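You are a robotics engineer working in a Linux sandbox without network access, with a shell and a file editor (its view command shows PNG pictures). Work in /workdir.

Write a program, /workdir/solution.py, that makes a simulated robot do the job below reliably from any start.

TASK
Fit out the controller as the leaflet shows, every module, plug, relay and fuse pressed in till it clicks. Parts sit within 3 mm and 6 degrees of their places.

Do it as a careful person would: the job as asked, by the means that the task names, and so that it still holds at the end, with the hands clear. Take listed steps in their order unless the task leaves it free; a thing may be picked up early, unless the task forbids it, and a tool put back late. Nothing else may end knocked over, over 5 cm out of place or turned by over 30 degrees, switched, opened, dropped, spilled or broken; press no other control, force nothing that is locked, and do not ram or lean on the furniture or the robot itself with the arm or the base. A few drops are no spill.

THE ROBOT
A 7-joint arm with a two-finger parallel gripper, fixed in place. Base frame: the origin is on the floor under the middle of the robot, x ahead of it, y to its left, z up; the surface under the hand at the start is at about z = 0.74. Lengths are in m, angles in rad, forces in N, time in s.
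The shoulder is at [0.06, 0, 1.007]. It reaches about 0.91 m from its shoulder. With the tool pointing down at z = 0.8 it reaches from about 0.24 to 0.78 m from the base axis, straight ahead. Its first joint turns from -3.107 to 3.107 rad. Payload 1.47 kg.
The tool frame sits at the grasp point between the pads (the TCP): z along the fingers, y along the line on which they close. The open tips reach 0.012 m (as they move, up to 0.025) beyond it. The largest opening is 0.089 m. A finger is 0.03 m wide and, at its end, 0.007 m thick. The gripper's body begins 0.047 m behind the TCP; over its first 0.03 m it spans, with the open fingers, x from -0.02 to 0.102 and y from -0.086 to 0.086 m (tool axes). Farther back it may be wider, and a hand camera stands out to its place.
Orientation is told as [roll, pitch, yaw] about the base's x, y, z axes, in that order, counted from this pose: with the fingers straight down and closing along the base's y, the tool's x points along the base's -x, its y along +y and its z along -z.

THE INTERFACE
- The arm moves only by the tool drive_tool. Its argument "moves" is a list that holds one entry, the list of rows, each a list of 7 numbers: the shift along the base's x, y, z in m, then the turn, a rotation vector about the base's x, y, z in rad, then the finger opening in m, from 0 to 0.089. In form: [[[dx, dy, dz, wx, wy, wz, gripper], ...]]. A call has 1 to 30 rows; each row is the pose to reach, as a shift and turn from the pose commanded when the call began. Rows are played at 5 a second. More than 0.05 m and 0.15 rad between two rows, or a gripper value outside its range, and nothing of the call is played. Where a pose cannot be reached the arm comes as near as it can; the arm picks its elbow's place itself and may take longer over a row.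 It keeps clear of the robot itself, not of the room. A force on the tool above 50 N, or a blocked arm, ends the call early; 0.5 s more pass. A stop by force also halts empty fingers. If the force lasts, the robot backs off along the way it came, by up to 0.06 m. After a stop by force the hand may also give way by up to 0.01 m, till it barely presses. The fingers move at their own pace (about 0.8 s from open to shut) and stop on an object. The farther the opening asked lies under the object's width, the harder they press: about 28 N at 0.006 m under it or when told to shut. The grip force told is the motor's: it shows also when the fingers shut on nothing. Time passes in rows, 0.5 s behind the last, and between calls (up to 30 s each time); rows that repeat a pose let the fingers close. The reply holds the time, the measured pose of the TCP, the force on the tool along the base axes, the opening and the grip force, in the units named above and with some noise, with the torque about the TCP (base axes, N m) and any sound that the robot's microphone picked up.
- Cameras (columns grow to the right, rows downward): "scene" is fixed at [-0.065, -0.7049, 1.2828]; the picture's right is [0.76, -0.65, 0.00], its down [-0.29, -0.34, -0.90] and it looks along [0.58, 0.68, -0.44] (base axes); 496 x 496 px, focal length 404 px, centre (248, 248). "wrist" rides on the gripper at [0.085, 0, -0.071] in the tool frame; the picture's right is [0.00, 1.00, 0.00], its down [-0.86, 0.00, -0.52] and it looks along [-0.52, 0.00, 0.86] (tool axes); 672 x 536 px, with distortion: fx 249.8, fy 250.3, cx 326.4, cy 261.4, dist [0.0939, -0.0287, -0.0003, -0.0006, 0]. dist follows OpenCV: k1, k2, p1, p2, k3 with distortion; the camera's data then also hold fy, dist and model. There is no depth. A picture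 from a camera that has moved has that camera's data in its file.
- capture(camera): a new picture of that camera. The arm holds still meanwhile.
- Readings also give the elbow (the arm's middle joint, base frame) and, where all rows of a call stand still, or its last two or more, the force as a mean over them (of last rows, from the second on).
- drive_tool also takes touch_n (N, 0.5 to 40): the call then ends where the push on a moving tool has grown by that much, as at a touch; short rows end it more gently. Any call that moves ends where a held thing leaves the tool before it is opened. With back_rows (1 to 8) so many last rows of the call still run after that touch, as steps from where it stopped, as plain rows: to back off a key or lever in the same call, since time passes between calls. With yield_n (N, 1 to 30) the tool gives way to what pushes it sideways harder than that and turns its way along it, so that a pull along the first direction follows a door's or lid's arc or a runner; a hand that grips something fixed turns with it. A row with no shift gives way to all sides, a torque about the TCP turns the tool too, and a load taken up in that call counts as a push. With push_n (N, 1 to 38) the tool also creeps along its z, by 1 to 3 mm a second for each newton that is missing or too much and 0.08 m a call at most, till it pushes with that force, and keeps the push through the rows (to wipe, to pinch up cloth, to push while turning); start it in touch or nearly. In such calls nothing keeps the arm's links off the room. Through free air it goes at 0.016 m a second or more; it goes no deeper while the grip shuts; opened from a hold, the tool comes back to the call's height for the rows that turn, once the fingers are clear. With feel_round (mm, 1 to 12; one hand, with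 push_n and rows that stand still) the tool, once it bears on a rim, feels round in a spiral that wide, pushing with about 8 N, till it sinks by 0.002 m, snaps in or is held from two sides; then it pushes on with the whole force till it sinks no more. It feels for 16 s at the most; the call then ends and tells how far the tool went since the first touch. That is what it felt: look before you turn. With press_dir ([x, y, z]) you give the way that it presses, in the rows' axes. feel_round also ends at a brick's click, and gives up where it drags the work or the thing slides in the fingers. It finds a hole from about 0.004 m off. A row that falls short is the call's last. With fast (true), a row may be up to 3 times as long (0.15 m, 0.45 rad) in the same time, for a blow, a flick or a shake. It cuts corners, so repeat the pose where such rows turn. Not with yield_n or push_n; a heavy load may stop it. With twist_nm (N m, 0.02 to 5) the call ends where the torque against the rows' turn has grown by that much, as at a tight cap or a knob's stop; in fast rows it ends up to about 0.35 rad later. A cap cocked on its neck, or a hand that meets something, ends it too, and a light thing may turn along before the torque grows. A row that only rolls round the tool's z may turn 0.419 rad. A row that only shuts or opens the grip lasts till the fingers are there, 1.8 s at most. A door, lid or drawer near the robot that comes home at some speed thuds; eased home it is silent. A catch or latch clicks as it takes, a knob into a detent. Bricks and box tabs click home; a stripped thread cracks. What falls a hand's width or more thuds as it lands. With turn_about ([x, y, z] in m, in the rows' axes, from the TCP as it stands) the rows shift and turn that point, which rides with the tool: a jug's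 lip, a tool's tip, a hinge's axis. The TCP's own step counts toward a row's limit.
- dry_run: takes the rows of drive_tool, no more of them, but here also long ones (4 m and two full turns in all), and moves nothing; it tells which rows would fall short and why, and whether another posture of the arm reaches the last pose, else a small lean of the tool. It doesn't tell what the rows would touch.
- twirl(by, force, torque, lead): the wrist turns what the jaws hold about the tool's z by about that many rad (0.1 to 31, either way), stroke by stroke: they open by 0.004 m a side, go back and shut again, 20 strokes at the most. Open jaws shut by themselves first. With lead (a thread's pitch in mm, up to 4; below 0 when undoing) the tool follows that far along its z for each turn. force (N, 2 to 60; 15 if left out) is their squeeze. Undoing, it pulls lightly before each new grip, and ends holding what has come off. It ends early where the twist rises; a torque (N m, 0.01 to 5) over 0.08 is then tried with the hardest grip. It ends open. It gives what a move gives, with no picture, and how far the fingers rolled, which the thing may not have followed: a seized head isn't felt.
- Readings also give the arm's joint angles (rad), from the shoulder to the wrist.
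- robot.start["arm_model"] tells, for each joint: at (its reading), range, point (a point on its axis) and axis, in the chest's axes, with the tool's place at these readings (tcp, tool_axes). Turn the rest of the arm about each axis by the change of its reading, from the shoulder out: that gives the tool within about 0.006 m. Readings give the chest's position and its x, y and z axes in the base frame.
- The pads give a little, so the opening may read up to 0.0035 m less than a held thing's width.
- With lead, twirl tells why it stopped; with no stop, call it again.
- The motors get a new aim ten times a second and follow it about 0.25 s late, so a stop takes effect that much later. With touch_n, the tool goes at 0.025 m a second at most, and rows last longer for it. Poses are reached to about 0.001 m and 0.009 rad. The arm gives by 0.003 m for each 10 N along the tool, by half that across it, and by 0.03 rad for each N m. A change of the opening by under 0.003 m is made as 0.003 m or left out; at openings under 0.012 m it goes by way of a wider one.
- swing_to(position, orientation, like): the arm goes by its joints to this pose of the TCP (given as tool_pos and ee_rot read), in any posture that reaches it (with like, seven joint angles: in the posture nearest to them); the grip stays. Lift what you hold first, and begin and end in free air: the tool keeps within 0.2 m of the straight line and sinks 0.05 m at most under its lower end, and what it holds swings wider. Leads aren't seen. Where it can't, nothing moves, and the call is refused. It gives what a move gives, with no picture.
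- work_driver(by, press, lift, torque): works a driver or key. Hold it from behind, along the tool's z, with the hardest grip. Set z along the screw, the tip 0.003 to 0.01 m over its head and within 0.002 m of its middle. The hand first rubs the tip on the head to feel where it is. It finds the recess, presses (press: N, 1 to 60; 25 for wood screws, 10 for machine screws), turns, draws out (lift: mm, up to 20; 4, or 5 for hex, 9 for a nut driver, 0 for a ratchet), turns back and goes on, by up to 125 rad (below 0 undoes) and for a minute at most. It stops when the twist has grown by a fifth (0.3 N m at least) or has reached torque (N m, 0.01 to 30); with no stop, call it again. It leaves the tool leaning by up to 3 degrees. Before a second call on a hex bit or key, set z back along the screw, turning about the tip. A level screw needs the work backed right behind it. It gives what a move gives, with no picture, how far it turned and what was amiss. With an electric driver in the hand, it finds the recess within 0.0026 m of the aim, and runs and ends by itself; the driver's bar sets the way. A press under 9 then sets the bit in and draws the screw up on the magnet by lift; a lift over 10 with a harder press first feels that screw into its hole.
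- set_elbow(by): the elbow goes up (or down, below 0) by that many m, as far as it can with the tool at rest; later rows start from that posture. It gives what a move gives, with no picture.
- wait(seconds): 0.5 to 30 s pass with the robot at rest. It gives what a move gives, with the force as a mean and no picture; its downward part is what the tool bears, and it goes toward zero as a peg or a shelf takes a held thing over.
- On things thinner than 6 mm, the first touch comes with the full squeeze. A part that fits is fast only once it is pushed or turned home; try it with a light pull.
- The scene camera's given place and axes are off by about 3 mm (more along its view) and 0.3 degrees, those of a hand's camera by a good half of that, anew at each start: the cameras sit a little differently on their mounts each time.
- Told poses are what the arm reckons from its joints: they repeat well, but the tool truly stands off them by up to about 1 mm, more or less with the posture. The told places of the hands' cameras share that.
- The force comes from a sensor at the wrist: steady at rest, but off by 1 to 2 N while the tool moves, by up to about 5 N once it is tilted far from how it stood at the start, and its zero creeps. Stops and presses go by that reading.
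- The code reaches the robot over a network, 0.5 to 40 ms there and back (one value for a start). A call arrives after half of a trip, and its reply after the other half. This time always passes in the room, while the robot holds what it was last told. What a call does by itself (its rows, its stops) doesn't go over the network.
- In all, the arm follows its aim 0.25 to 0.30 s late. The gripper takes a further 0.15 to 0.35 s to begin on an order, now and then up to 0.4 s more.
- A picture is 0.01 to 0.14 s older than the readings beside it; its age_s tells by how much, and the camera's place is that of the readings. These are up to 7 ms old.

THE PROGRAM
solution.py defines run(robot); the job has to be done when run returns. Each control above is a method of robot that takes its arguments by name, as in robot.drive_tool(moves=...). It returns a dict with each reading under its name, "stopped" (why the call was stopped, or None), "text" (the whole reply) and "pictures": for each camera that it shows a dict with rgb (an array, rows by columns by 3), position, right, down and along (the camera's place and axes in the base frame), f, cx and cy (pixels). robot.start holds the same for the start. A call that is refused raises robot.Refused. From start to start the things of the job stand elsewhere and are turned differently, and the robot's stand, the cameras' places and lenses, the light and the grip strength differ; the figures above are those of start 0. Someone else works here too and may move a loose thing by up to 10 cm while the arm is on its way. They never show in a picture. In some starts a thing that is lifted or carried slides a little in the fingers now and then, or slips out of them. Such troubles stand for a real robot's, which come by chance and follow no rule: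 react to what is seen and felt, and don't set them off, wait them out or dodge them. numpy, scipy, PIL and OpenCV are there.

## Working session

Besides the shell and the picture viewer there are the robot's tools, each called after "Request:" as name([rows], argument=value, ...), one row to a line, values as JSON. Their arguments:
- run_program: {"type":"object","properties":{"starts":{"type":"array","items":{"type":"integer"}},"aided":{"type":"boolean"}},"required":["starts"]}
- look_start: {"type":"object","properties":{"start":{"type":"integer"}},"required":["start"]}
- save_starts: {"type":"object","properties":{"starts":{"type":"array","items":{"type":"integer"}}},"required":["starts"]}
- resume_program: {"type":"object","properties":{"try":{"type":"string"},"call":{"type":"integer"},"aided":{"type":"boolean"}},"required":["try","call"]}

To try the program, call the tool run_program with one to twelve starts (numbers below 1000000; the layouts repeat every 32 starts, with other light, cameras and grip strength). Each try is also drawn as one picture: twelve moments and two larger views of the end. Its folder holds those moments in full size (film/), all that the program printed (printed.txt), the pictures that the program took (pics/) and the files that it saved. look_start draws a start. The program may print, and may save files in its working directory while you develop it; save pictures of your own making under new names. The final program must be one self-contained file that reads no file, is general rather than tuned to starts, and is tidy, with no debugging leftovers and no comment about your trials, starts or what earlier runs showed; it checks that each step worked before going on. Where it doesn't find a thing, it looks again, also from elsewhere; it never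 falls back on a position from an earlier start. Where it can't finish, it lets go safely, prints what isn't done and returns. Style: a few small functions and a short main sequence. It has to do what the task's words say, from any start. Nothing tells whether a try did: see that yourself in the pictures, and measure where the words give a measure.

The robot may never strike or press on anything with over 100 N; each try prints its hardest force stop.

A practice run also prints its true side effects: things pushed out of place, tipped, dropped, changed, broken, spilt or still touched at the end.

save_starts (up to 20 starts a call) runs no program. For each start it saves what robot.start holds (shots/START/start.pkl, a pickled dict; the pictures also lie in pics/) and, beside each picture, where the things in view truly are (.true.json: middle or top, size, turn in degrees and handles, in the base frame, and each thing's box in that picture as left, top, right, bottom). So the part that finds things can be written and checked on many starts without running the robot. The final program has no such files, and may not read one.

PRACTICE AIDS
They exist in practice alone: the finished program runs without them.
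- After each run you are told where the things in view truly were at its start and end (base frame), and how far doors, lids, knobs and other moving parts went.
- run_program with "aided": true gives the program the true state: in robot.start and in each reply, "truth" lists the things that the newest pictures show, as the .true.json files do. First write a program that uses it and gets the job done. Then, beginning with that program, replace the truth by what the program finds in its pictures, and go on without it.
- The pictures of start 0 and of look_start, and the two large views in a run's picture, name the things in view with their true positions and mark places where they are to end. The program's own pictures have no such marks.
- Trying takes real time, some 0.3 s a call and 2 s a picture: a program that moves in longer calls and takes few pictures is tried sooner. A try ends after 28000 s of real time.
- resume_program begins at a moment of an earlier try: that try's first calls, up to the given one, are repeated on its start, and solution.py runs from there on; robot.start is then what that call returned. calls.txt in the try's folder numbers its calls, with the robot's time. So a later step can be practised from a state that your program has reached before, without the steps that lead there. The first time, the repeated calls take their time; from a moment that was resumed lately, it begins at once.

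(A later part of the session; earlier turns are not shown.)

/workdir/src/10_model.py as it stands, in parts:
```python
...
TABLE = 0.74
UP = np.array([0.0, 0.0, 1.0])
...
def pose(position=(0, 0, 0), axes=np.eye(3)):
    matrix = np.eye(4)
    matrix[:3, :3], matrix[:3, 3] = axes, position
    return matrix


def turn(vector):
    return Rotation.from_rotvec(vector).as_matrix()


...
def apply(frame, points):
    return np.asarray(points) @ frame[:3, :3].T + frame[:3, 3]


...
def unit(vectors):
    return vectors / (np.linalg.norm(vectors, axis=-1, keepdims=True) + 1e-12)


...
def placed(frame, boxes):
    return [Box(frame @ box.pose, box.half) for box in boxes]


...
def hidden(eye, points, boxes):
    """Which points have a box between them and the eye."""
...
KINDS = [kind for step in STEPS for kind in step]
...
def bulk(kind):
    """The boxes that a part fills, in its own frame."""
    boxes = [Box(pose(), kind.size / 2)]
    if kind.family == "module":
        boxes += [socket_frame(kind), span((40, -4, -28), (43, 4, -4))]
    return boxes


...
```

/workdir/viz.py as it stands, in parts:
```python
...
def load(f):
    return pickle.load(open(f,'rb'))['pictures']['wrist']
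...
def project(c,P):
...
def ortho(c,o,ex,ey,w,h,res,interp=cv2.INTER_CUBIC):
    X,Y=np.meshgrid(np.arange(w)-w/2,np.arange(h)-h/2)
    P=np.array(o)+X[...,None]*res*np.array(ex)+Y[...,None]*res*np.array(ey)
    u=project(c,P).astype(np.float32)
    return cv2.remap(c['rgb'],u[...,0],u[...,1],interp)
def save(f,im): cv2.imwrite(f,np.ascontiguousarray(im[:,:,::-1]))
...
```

View /workdir/v/a.png

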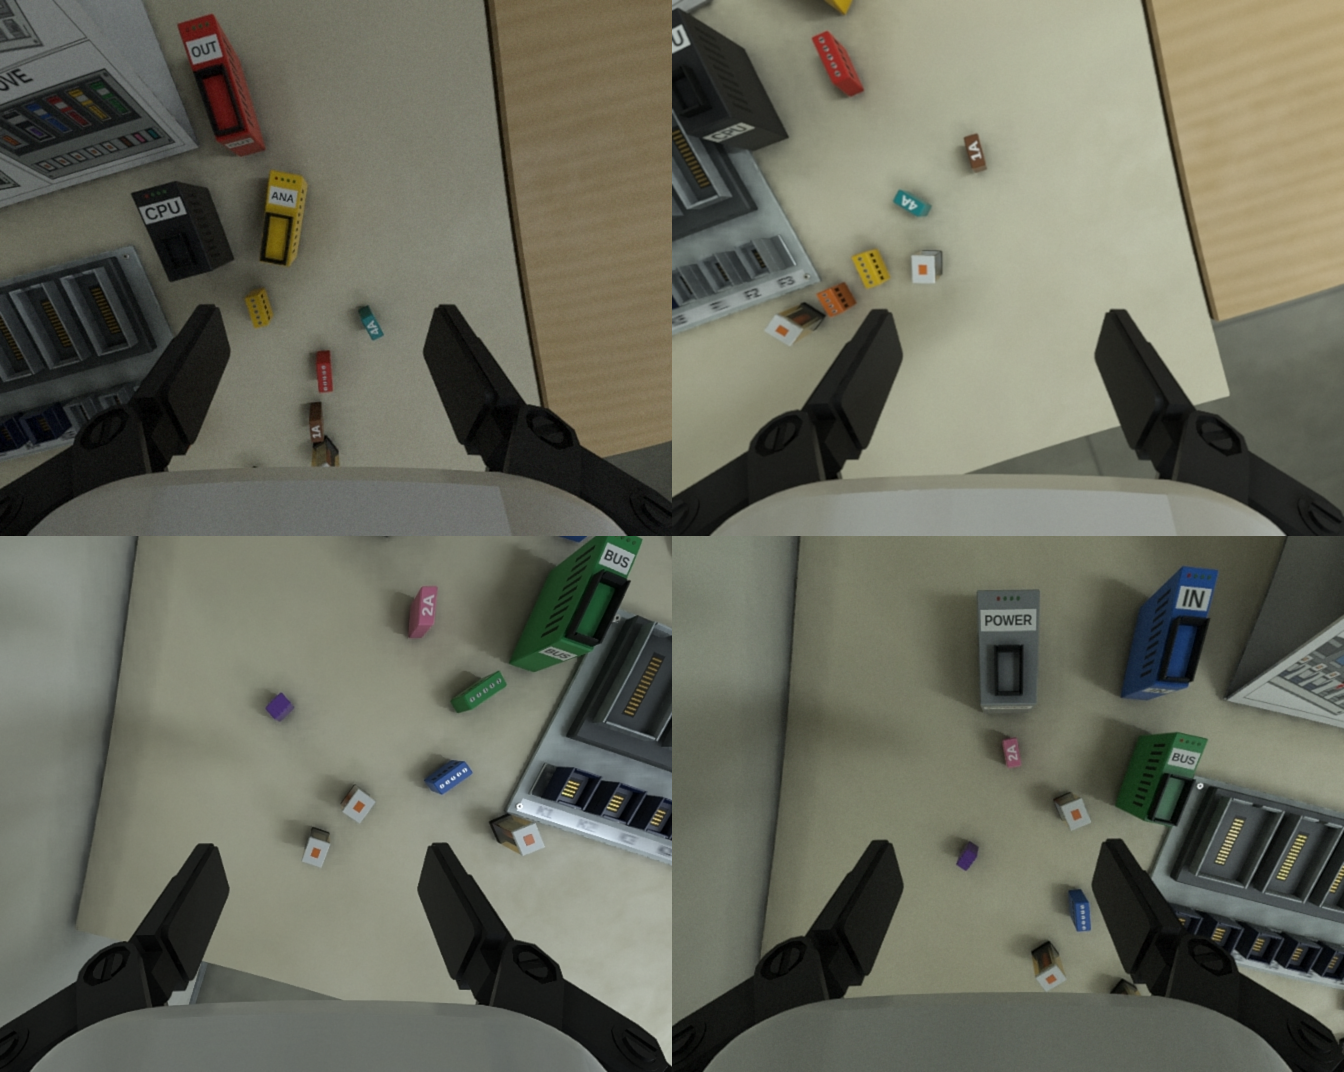

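```bash
cd /workdir && python - <<'E'
from viz import *
def crop(i): 
    im=load(f'runs/009_start1/c{i:03d}.pkl')['rgb']; return im[120:470,150:500]
rows=[]
for p in (0,7,8,13):
    rows.append(np.hstack([crop(p*5+k) for k in (0,1,2,3)]))
save('v/a.png',np.vstack(rows))
E
```

```text
(no output)
```

View /workdir/v/a.png

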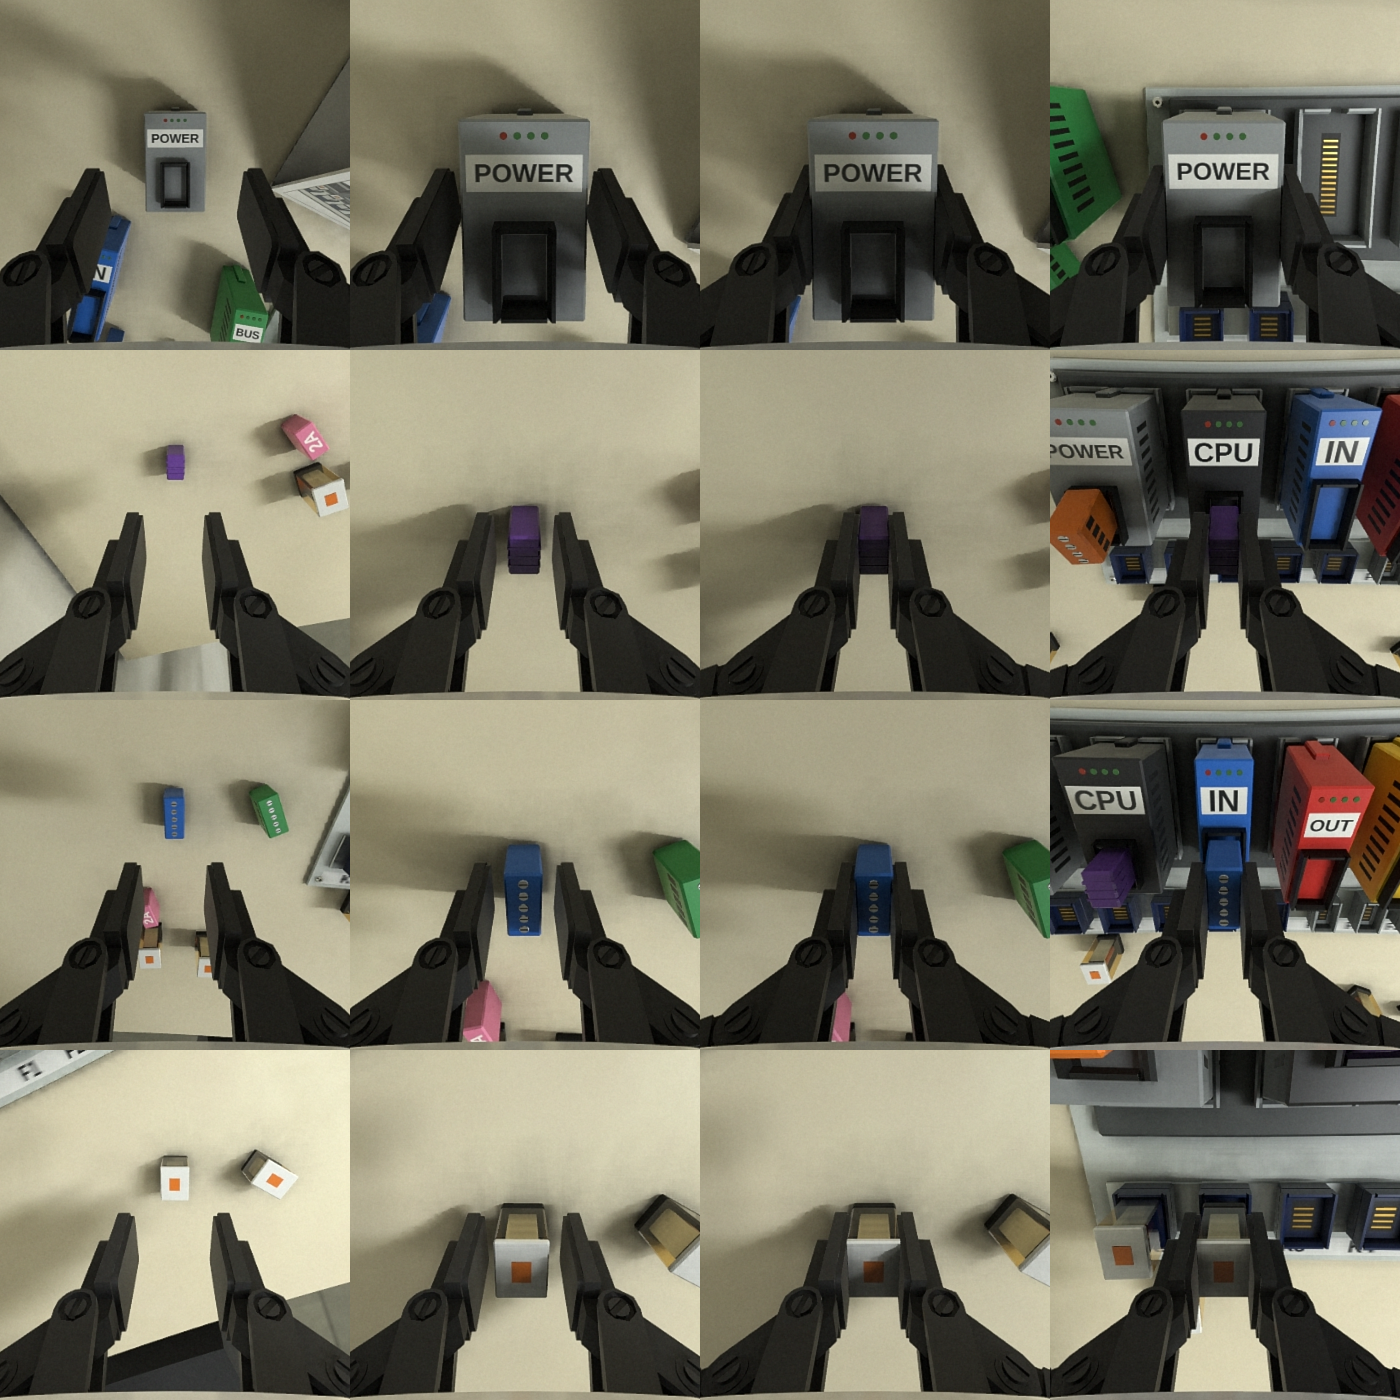

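View /workdir/runs/011_start3/film.png

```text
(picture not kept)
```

```bash
cd /workdir && head -50 runs/011_start3/calls.txt | tr '\n' ';'; ls runs/011_start3/pics | head -20
```

```text
1 3.2 s swing_to;2 4.4 s drive_tool;3 6.8 s swing_to;4 6.8 s capture;5 7.9 s drive_tool;6 11.1 s drive_tool;7 13.1 s drive_tool;8 14.9 s drive_tool;9 14.9 s capture;10 16.0 s drive_tool;11 17.7 s swing_to;12 17.7 s capture;13 18.8 s drive_tool;14 22.0 s drive_tool;15 23.3 s drive_tool;16 24.7 s drive_tool;17 24.7 s capture;18 26.0 s swing_to;19 26.0 s capture;20 27.2 s drive_tool;21 28.4 s drive_tool;22 29.6 s drive_tool;23 30.7 s drive_tool;24 31.9 s drive_tool;25 33.0 s drive_tool;26 34.2 s drive_tool;27 35.4 s drive_tool;28 36.5 s drive_tool;29 37.7 s drive_tool;30 38.9 s drive_tool;31 39.8 s drive_tool;32 41.8 s drive_tool;33 43.2 s drive_tool;34 44.3 s drive_tool;35 46.1 s swing_to;36 46.1 s capture;37 47.2 s drive_tool;38 50.4 s drive_tool;39 51.6 s drive_tool;40 53.1 s drive_tool;41 53.1 s capture;42 54.5 s swing_to;43 54.5 s capture;44 56.7 s drive_tool;45 58.3 s swing_to;46 58.3 s capture;47 60.0 s drive_tool;48 64.0 s drive_tool;49 65.7 s drive_tool;50 67.2 s drive_tool;000_scene.json
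000_scene.png
000_wrist.json
000_wrist.png
005_wrist.json
005_wrist.png
011_wrist.json
011_wrist.png
014_wrist.json
014_wrist.png
021_wrist.json
021_wrist.png
023_wrist.json
023_wrist.png
043_wrist.json
043_wrist.png
050_wrist.json
050_wrist.png
052_wrist.json
052_wrist.png
```

```bash
cd /workdir && cat > dev.py <<'E'
import pickle, glob, sys, time
exec(open('/workdir/src/10_model.py').read()); exec(open('/workdir/src/20_arm.py').read())
np.set_printoptions(precision=2,suppress=True,linewidth=200)
NAMES={'grey power module':'power module','orange supply plug':'supply plug','black processor module':'processor module','purple memory key':'memory key','blue input module':'input module','blue terminal plug':'blue plug','red output module':'output module','red terminal plug':'red plug','yellow analogue module':'analogue module','yellow terminal plug':'yellow plug','green bus module':'bus module','green terminal plug':'green plug','plug-in relay':'relay'}
KIND={k.name:k for k in KINDS}
def tpose(t):
    kind=KIND[NAMES[t['name']]]
    R=turn(UP*np.radians(t['yaw']+90)); p=np.array(t['centre']); p[2]=t['foot_top_z'][0]+kind.size[2]/2
    if kind.family=='module': p=p-R[:,0]*0.0015
    return kind,pose(p,R)
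def pk(f): return pickle.load(open(f,'rb'))
E
cat > col.py <<'E'
from dev import *
import viz
S={}
def add(k,v): S.setdefault(k,[]).append(v)
for s in (0,1,2,3,5,6,8,12):
    R=[pk(f'runs/008_start{s}/s{k}.pkl') for k in range(8)]
    T=[tpose(t) for t in pk(f'shots/{s}/start.pkl')['truth']] if 'truth' in pk(f'shots/{s}/start.pkl') else [tpose(t) for t in R[0]['truth']]
    tab=[]
    for r in R:
        c=r['pictures']['wrist']; g=np.stack(np.meshgrid(np.arange(.3,.8,.004),np.arange(-.55,.55,.004),[TABLE]),-1).reshape(-1,3)
        g=g[(np.abs(g[:,1]+.02)>.2)|(g[:,0]<.49)]
        u=viz.project(c,g); ok=(u[:,0]>0)&(u[:,0]<671)&(u[:,1]>0)&(u[:,1]<295)
        im=cv2.GaussianBlur(c['rgb'].astype(np.float32),(0,0),0.8); c['im']=im
        tab.append(im[u[ok,1].astype(int),u[ok,0].astype(int)])
    print(s,[tuple(np.median(t,0).astype(int).tolist()) for t in tab])
    ref=np.median(np.vstack(tab),0); add('table',np.vstack(tab)[::20]/ref)
    for r in R:
        c=r['pictures']['wrist']; T=[tpose(t) for t in r['truth']]
        for k,P in T:
            others=[b for k2,Q in T if Q is not P for b in placed(Q,bulk(k2))]
            for ax in range(3):
                for sg in (-1,1):
                    n=P[:3,ax]*sg; cs=unit(c['position']-P[:3,3])@n
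                    if cs<0.4: continue
                    q=np.random.uniform(-1,1,(30,3))*(k.size/2-0.004); q[:,ax]=sg*k.size[ax]/2
                    w=apply(P,q); u=viz.project(c,w); ok=(u[:,0]>0)&(u[:,0]<671)&(u[:,1]>0)&(u[:,1]<295)&~hidden(c['position'],w,others)
                    add(k.colour+(('top' if ax==2 else 'side') if k.colour=='relay' else ''),c['im'][u[ok,1].astype(int),u[ok,0].astype(int)]/ref)
S={k:np.vstack(v) for k,v in S.items()}; pickle.dump(S,open('v/col.pkl','wb'))
im=np.full((900,1500,3),255,np.uint8)
for k,v in S.items():
    v=v[np.random.permutation(len(v))[:2500]]
    l=np.log(v+0.04); a=l[:,0]-l[:,1]; b=(l[:,0]+l[:,1])/2-l[:,2]; L=np.log(v.max(1)+.04)
    for x,y,z,cc in zip(a,b,L,v):
        col=tuple(int(t) for t in np.clip(cc*np.array([170,165,140]),0,255))
        cv2.circle(im,(int(350+x*200),int(450-y*200)),1,col,-1)
        if abs(x)<0.25: cv2.circle(im,(int(1150+y*300),int(250-z*250)),1,{'table':(200,180,0),'grey':(0,0,255),'black':(0,0,0),'relaytop':(255,0,255),'relayside':(255,0,0)}.get(k,(0,200,0)),-1)
    print(k,len(v),np.percentile(a,[10,50,90]),np.percentile(b,[10,50,90]),np.percentile(L,[10,50,90]))
viz.save('v/a.png',im)
E
python col.py
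```

```text
0 [(114, 114, 99), (114, 112, 97), (134, 134, 118), (135, 135, 120), (101, 101, 86), (95, 95, 80), (84, 84, 72), (72, 71, 62)]
1 [(209, 202, 173), (195, 182, 151), (223, 215, 183), (214, 207, 178), (175, 169, 141), (158, 152, 126), (164, 159, 132), (117, 114, 95)]
2 [(136, 129, 108), (136, 127, 105), (135, 129, 107), (152, 145, 122), (113, 108, 88), (103, 99, 81), (96, 92, 77), (92, 89, 74)]
3 [(180, 177, 156), (160, 158, 136), (166, 167, 145), (164, 166, 145), (139, 139, 117), (132, 132, 111), (121, 122, 103), (99, 99, 82)]
5 [(156, 157, 142), (161, 161, 145), (188, 190, 172), (172, 175, 159), (143, 145, 126), (134, 136, 119), (118, 120, 106), (98, 99, 87)]
6 [(121, 117, 95), (136, 130, 107), (155, 152, 129), (150, 148, 127), (115, 113, 93), (110, 108, 89), (107, 106, 87), (92, 90, 75)]
8 [(154, 145, 117), (166, 155, 125), (186, 177, 144), (170, 163, 132), (150, 143, 111), (150, 143, 111), (130, 124, 96), (124, 118, 93)]
12 [(150, 150, 130), (162, 163, 140), (162, 164, 141), (158, 161, 140), (135, 137, 114), (131, 134, 111), (112, 113, 95), (95, 97, 80)]
table 2500 [-0.02 -0.01  0.01] [-0.05 -0.01  0.04] [-0.44  0.05  0.35]
grey 779 [-0.09 -0.07 -0.04] [-0.2  -0.15 -0.06] [-1.46 -0.51 -0.12]
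orange 697 [0.23 0.47 0.56] [0.11 0.64 0.92] [-0.39  0.12  0.35]
black 1132 [-0.08 -0.04  0.  ] [-0.19 -0.09 -0.  ] [-1.6  -1.09 -0.08]
purple 658 [0.27 0.34 0.37] [-0.73 -0.69 -0.63] [-0.37 -0.16 -0.08]
blue 1548 [-0.62 -0.41 -0.09] [-1.02 -0.79 -0.23] [-0.86 -0.14  0.16]
red 1607 [0.12 0.73 1.05] [-0.06  0.32  0.59] [-0.79 -0.05  0.29]
yellow 1798 [0.03 0.15 0.2 ] [0.07 0.91 1.46] [-0.64  0.05  0.36]
green 2105 [-0.83 -0.61 -0.14] [-0.13  0.01  0.16] [-1.14 -0.5  -0.12]
relayside 878 [-0.02  0.03  0.2 ] [-0.01  0.1   0.31] [-1.39 -0.85 -0.31]
relaytop 1274 [-0.05  0.    0.45] [-0.18 -0.1   0.58] [-0.02  0.25  0.52]
```

View /workdir/v/a.png

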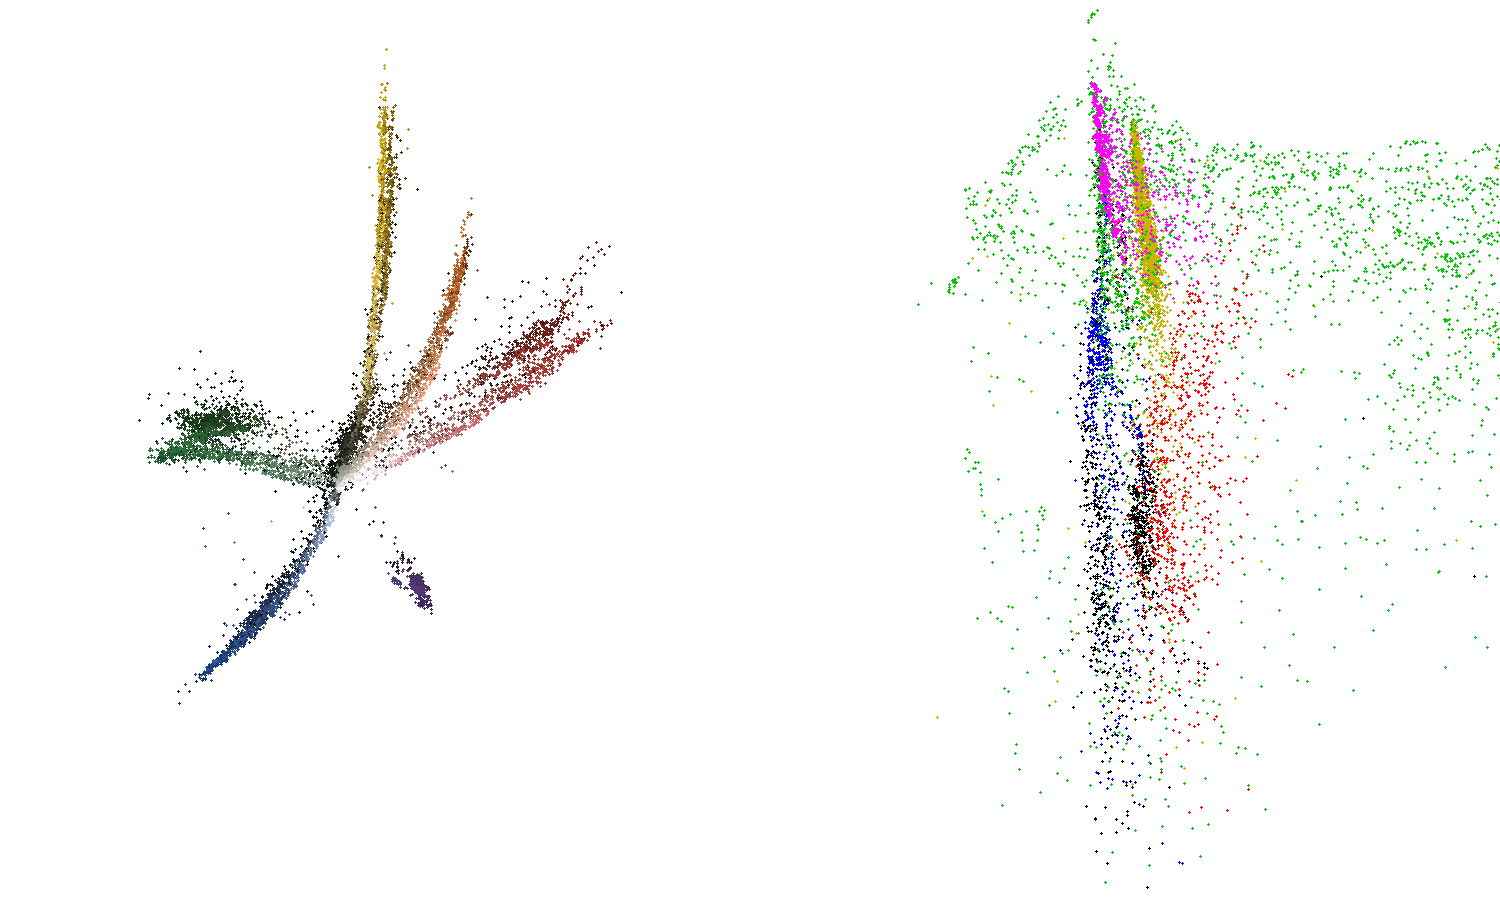

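```bash
cd /workdir && python - <<'E'
from viz import *
ims=[load(f'runs/008_start{s}/{k}.pkl')['rgb'] for s,k in [(0,'o'),(0,'leaf'),(5,'o'),(12,'leaf')]]
save('v/a.png',np.vstack([np.hstack(ims[:2]),np.hstack(ims[2:])]))
for k in ['o','leaf']+[f'b{i}' for i in range(8)]:
    c=load(f'runs/008_start0/{k}.pkl'); print(k,np.round(c['position'],3),np.round(c['along'],2),np.round(c['right'],2))
E
```

```text
o [ 5.80e-01 -1.00e-03  1.06e+00] [-0.24 -0.   -0.97] [ 0. -1.  0.]
leaf [0.74 0.   0.98] [ 0.06 -0.   -1.  ] [ 0. -1.  0.]
b0 [0.679 0.07  0.939] [-0.43 -0.   -0.9 ] [ 0. -1.  0.]
b1 [0.629 0.07  0.93 ] [-0.1  0.  -1. ] [ 0. -1. -0.]
b2 [0.639 0.111 0.931] [-0.33 -0.28 -0.9 ] [ 0.64 -0.76  0.  ]
b3 [ 0.639 -0.001  0.93 ] [-0.33  0.28 -0.9 ] [-0.65 -0.76 -0.  ]
b4 [ 0.639 -0.041  0.929] [-0.33 -0.27 -0.9 ] [ 0.64 -0.77 -0.  ]
b5 [ 0.639 -0.151  0.93 ] [-0.33  0.28 -0.9 ] [-0.65 -0.76  0.  ]
b6 [ 0.63 -0.11  0.93] [-0.1 -0.  -1. ] [-0. -1.  0.]
b7 [ 0.678 -0.11   0.94 ] [-0.43 -0.   -0.9 ] [ 0. -1.  0.]
```

View /workdir/v/a.png

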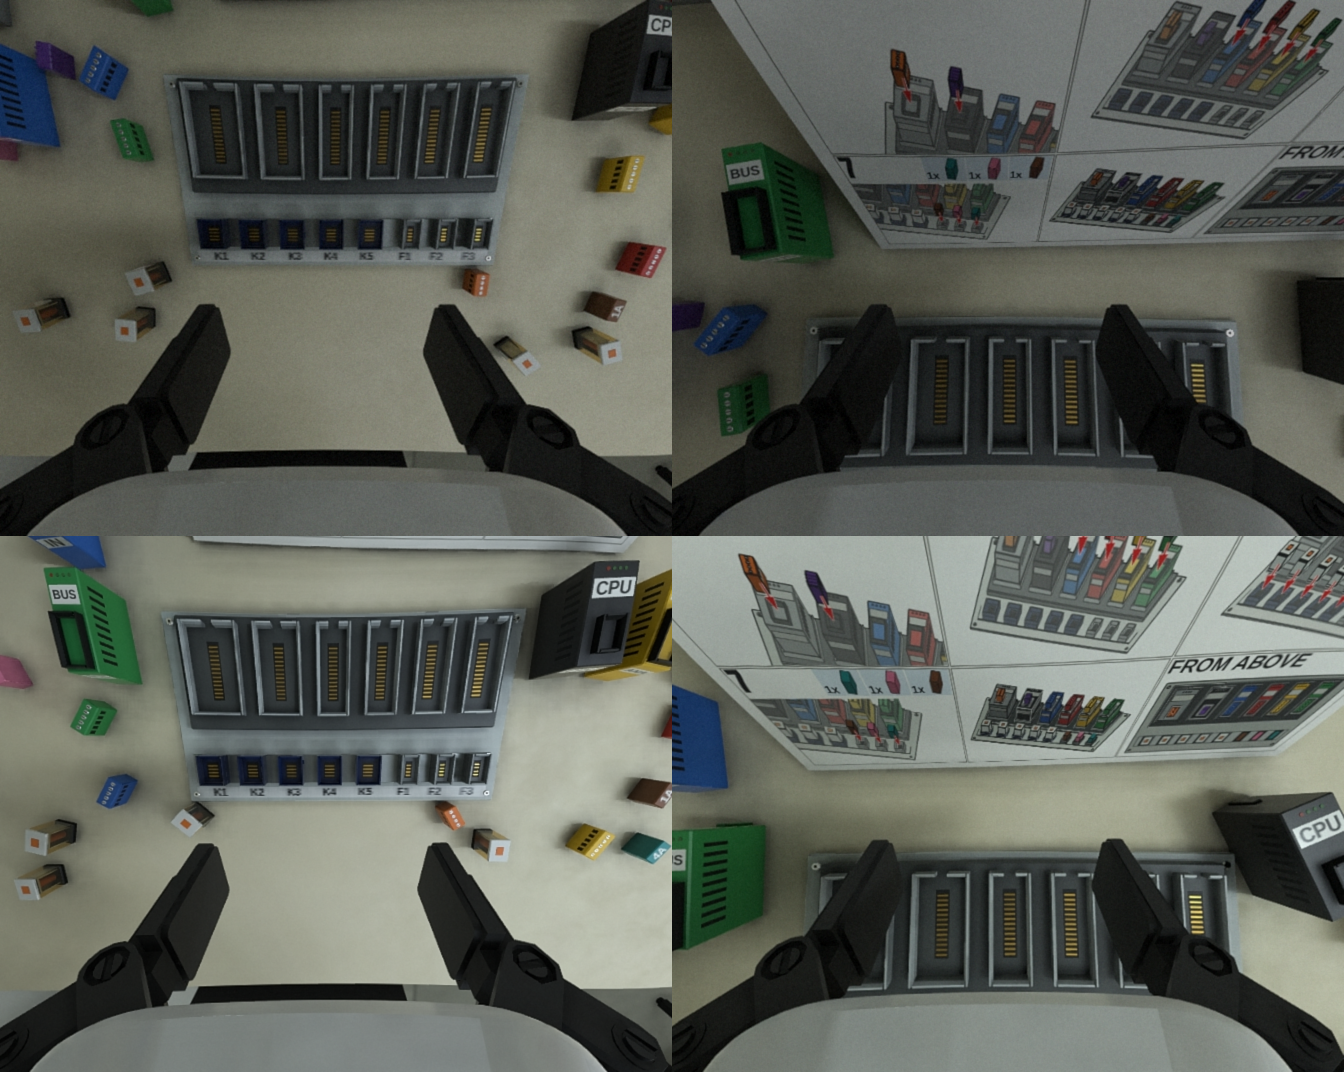

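```bash
cd /workdir && ls runs/006_start4/*.pkl | grep p | sed 's/.*\///' | tr '\n' ' '; cat > zoom.py <<'E'
from dev import *
import viz
def crops(files,P,size,n=4):
    out=[]
    for f in files:
        c=viz.load(f); u=viz.project(c,np.array(P)); d=np.linalg.norm(c['position']-P)
        if 30<u[0]<640 and 30<u[1]<290 : out.append((d,f,c,u))
    out.sort(key=lambda t:t[0]); ims=[]
    for d,f,c,u in out[:n]:
        v=unit(np.array(P)-c['position']); ex=unit(np.cross(v,UP+1e-3)); ey=np.cross(v,ex)
        im=viz.ortho(c,P,ex,ey,230,230,size/230); ims.append(np.clip(im*1.3,0,255).astype(np.uint8))
    while len(ims)<n: ims.append(np.zeros((230,230,3),np.uint8))
    return np.hstack(ims)
if __name__=='__main__':
    files=glob.glob('runs/006_start4/p*.pkl')+glob.glob('runs/005_start4/p*.pkl')
    import json
    T=pk('shots/4/start.pkl').get('truth') or json.load(open(glob.glob('shots/4/pics/*scene.true.json')[0]))
    T=T if isinstance(T,list) else list(T.values())[0]
    rows=[crops(files,t['centre'],0.055,6) for t in T if t['name'] in('purple memory key','orange supply plug','blue terminal plug','red terminal plug')]+[crops(files,t['centre'],0.06,6) for t in T if 'relay' in t['name']][:2]
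    viz.save('v/a.png',np.vstack(rows))
E
python zoom.py
```

```text
b0.pkl b1.pkl b10.pkl b11.pkl b12.pkl b13.pkl b14.pkl b15.pkl b16.pkl b17.pkl b2.pkl b3.pkl b4.pkl b5.pkl b6.pkl b7.pkl b8.pkl b9.pkl g0.pkl g1.pkl g2.pkl g3.pkl g4.pkl g5.pkl p10_0.pkl p10_1.pkl p10_2.pkl p10_3.pkl p11_0.pkl p11_1.pkl p11_2.pkl p11_3.pkl p13_0.pkl p13_1.pkl p13_2.pkl p13_3.pkl p1_0.pkl p1_1.pkl p1_2.pkl p1_3.pkl p2_0.pkl p2_1.pkl p2_2.pkl p2_3.pkl p3_0.pkl p3_1.pkl p3_2.pkl p3_3.pkl p4_0.pkl p4_1.pkl p4_2.pkl p4_3.pkl w0.pkl w1.pkl w2.pkl w3.pkl w4.pkl w5.pkl Traceback (most recent call last):
  File "/workdir/zoom.py", line 19, in <module>
    rows=[crops(files,t['centre'],0.055,6) for t in T if t['name'] in('purple memory key','orange supply plug','blue terminal plug','red terminal plug')]+[crops(files,t['centre'],0.06,6) for t in T if 'relay' in t['name']][:2]
                                                    ^
TypeError: 'float' object is not iterable
```

View /workdir/v/a.png

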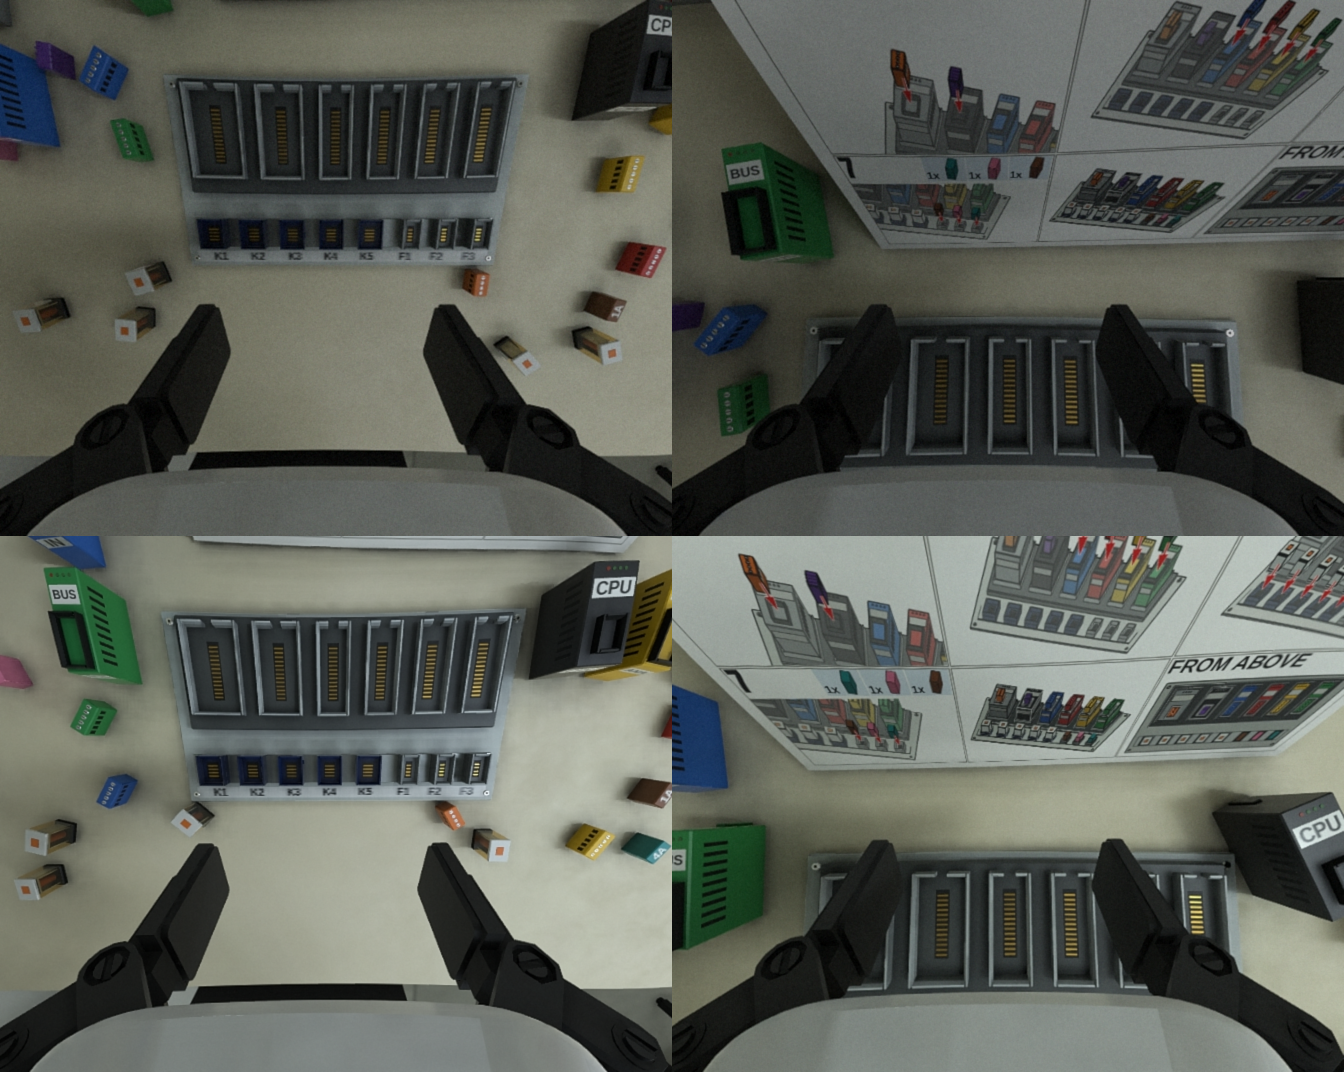

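```bash
cd /workdir && ls shots/4/pics; python - <<'E'
import json,glob
j=json.load(open(glob.glob('shots/4/pics/*scene.true.json')[0])); print({k:(v if not isinstance(v,list) else v[:1]) for k,v in j.items()})
E
sed -i "s/T=T if isinstance(T,list) else list(T.values())\[0\]/T=[v for v in T.values() if isinstance(v,list)][0]/" zoom.py && python zoom.py
```

```text
000_scene.json
000_scene.png
000_scene.true.json
000_wrist.json
000_wrist.png
000_wrist.true.json
{'time_s': 0.0, 'things': [{'name': 'grey power module', 'centre': [0.793, 0.293, 0.771], 'size': [0.048, 0.083, 0.063], 'yaw': -68.0, 'tilt': 0, 'foot_top_z': [0.74, 0.803], 'box': [194, 215, 218, 244]}]}
```

View /workdir/v/a.png

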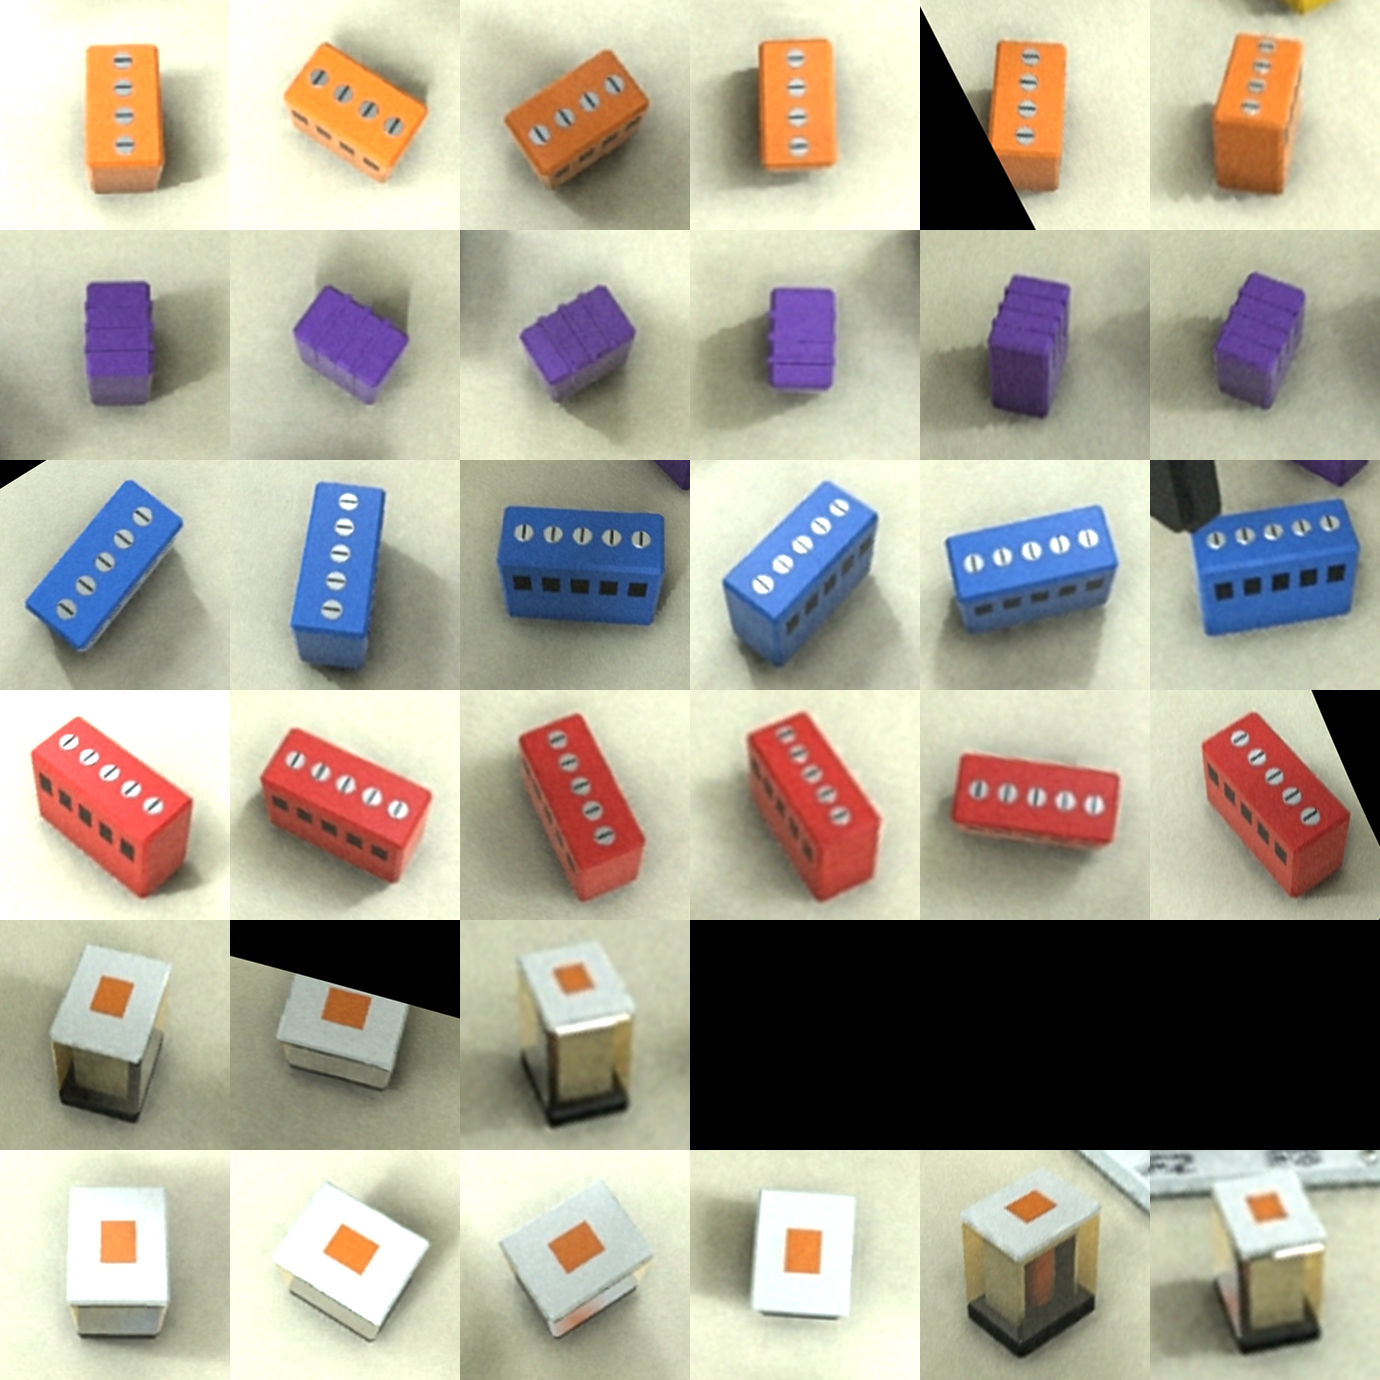

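```bash
cd /workdir && mkdir -p old && cp src/10_model.py src/20_arm.py old/ && python - <<'E'
import pickle,numpy as np
np.set_printoptions(precision=3,suppress=True,linewidth=200)
for s in (0,1,2,5,9):
    st=pickle.load(open(f'shots/{s}/start.pkl','rb')); m=st['arm_model']
    if s==0: print(list(st.keys())); print(np.array(m['range'])); print(np.array(m['point'])); print({k:(v if k!='rgb' else v.shape) for k,v in st['pictures']['wrist'].items()})
    print(s,st['chest position'],st['tool_pos'],st['ee_rot'],np.array(st['chest axes'])[0])
E
cat > zoom2.py <<'E'
from dev import *
import viz
rows=[]
for name,faces in (('input module',[(2,1),(0,-1),(0,1),(1,1),(1,-1)]),('power module',[(2,1),(0,-1),(0,1),(1,1),(1,-1)])):
    ims=[]
    for ax,sg in faces:
        best=None
        for s in (1,3,5,8,12):
            for k in ['o']+[f's{i}' for i in range(8)]+[f'b{i}' for i in range(8)]:
                r=pk(f'runs/008_start{s}/{k}.pkl'); c=r['pictures']['wrist']
                for t in r['truth']:
                    kind,P=tpose(t)
                    if kind.name!=name: continue
                    f=P[:3,3]+P[:3,ax]*sg*kind.size[ax]/2; u=viz.project(c,f); v=c['position']-f
                    sc=unit(v)@P[:3,ax]*sg/np.linalg.norm(v)
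                    if 60<u[0]<610 and 60<u[1]<270 and (best is None or sc>best[0]): best=(sc,c,f,P)
        sc,c,f,P=best
        ex,ey={2:(P[:3,0],-P[:3,1]),0:(P[:3,1]*sg,-P[:3,2]),1:(P[:3,0],-P[:3,2])}[ax]
        im=np.clip(viz.ortho(c,f,ex,ey,280,240,1/3000)*1.3,0,255).astype(np.uint8)
        for t in range(-40,41,10):
            cv2.line(im,(140+t*3,0),(140+t*3,8),(255,0,0)); cv2.line(im,(0,120+t*3),(8,120+t*3),(255,0,0))
        ims.append(im)
    rows.append(np.hstack(ims))
viz.save('v/a.png',np.vstack(rows))
E
python zoom2.py
```

```text
['stopped', 'text', 'time', 'tool_pos', 'ee_rot', 'force', 'torque', 'finger_gap', 'gripper_force', 'joint angles', 'elbow', 'chest position', 'chest axes', 'pictures', 'arm_model']
[[-3.054  3.054]
 [-2.025  2.059]
 [-3.054  3.054]
 [-0.052  3.159]
 [-3.054  3.054]
 [-1.658  3.107]
 [-3.054  3.054]]
[[ 0.06   0.     0.   ]
 [ 0.06   0.     0.   ]
 [-0.04  -0.148  0.232]
 [-0.001 -0.13   0.261]
 [ 0.283  0.077  0.247]
 [ 0.283  0.077  0.247]
 [ 0.342  0.125  0.151]]
{'position': array([0.256, 0.125, 1.079]), 'right': array([-0.001,  1.   , -0.001]), 'down': array([0.856, 0.001, 0.516]), 'along': array([ 0.516, -0.   , -0.856]), 'f': 249.8, 'cx': 326.4, 'cy': 261.4, 'fy': 250.3, 'dist': array([ 0.094, -0.029, -0.   , -0.001,  0.   ]), 'model': 'radial', 'age_s': 0.102, 'rgb': (536, 672, 3)}
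0 [0.0001, -0.0003, 1.0067] [0.3417, 0.125, 1.0079] [0.0, 0.0, 0.002] [1. 0. 0.]
1 [0.0001, 0.0002, 1.0071] [0.418, -0.2656, 1.0237] [0.0, 0.0, 0.002] [1. 0. 0.]
2 [0.0001, 0.0001, 1.0072] [0.3642, 0.1544, 1.0745] [-0.002, 0.0, 0.0] [1. 0. 0.]
5 [0.0002, 0.0001, 1.007] [0.4492, -0.1127, 1.0186] [-0.002, 0.002, 0.005] [1. 0. 0.]
9 [0.0001, -0.0, 1.0069] [0.2546, 0.3074, 0.9942] [0.0, 0.0, 0.001] [1. 0. 0.]
```

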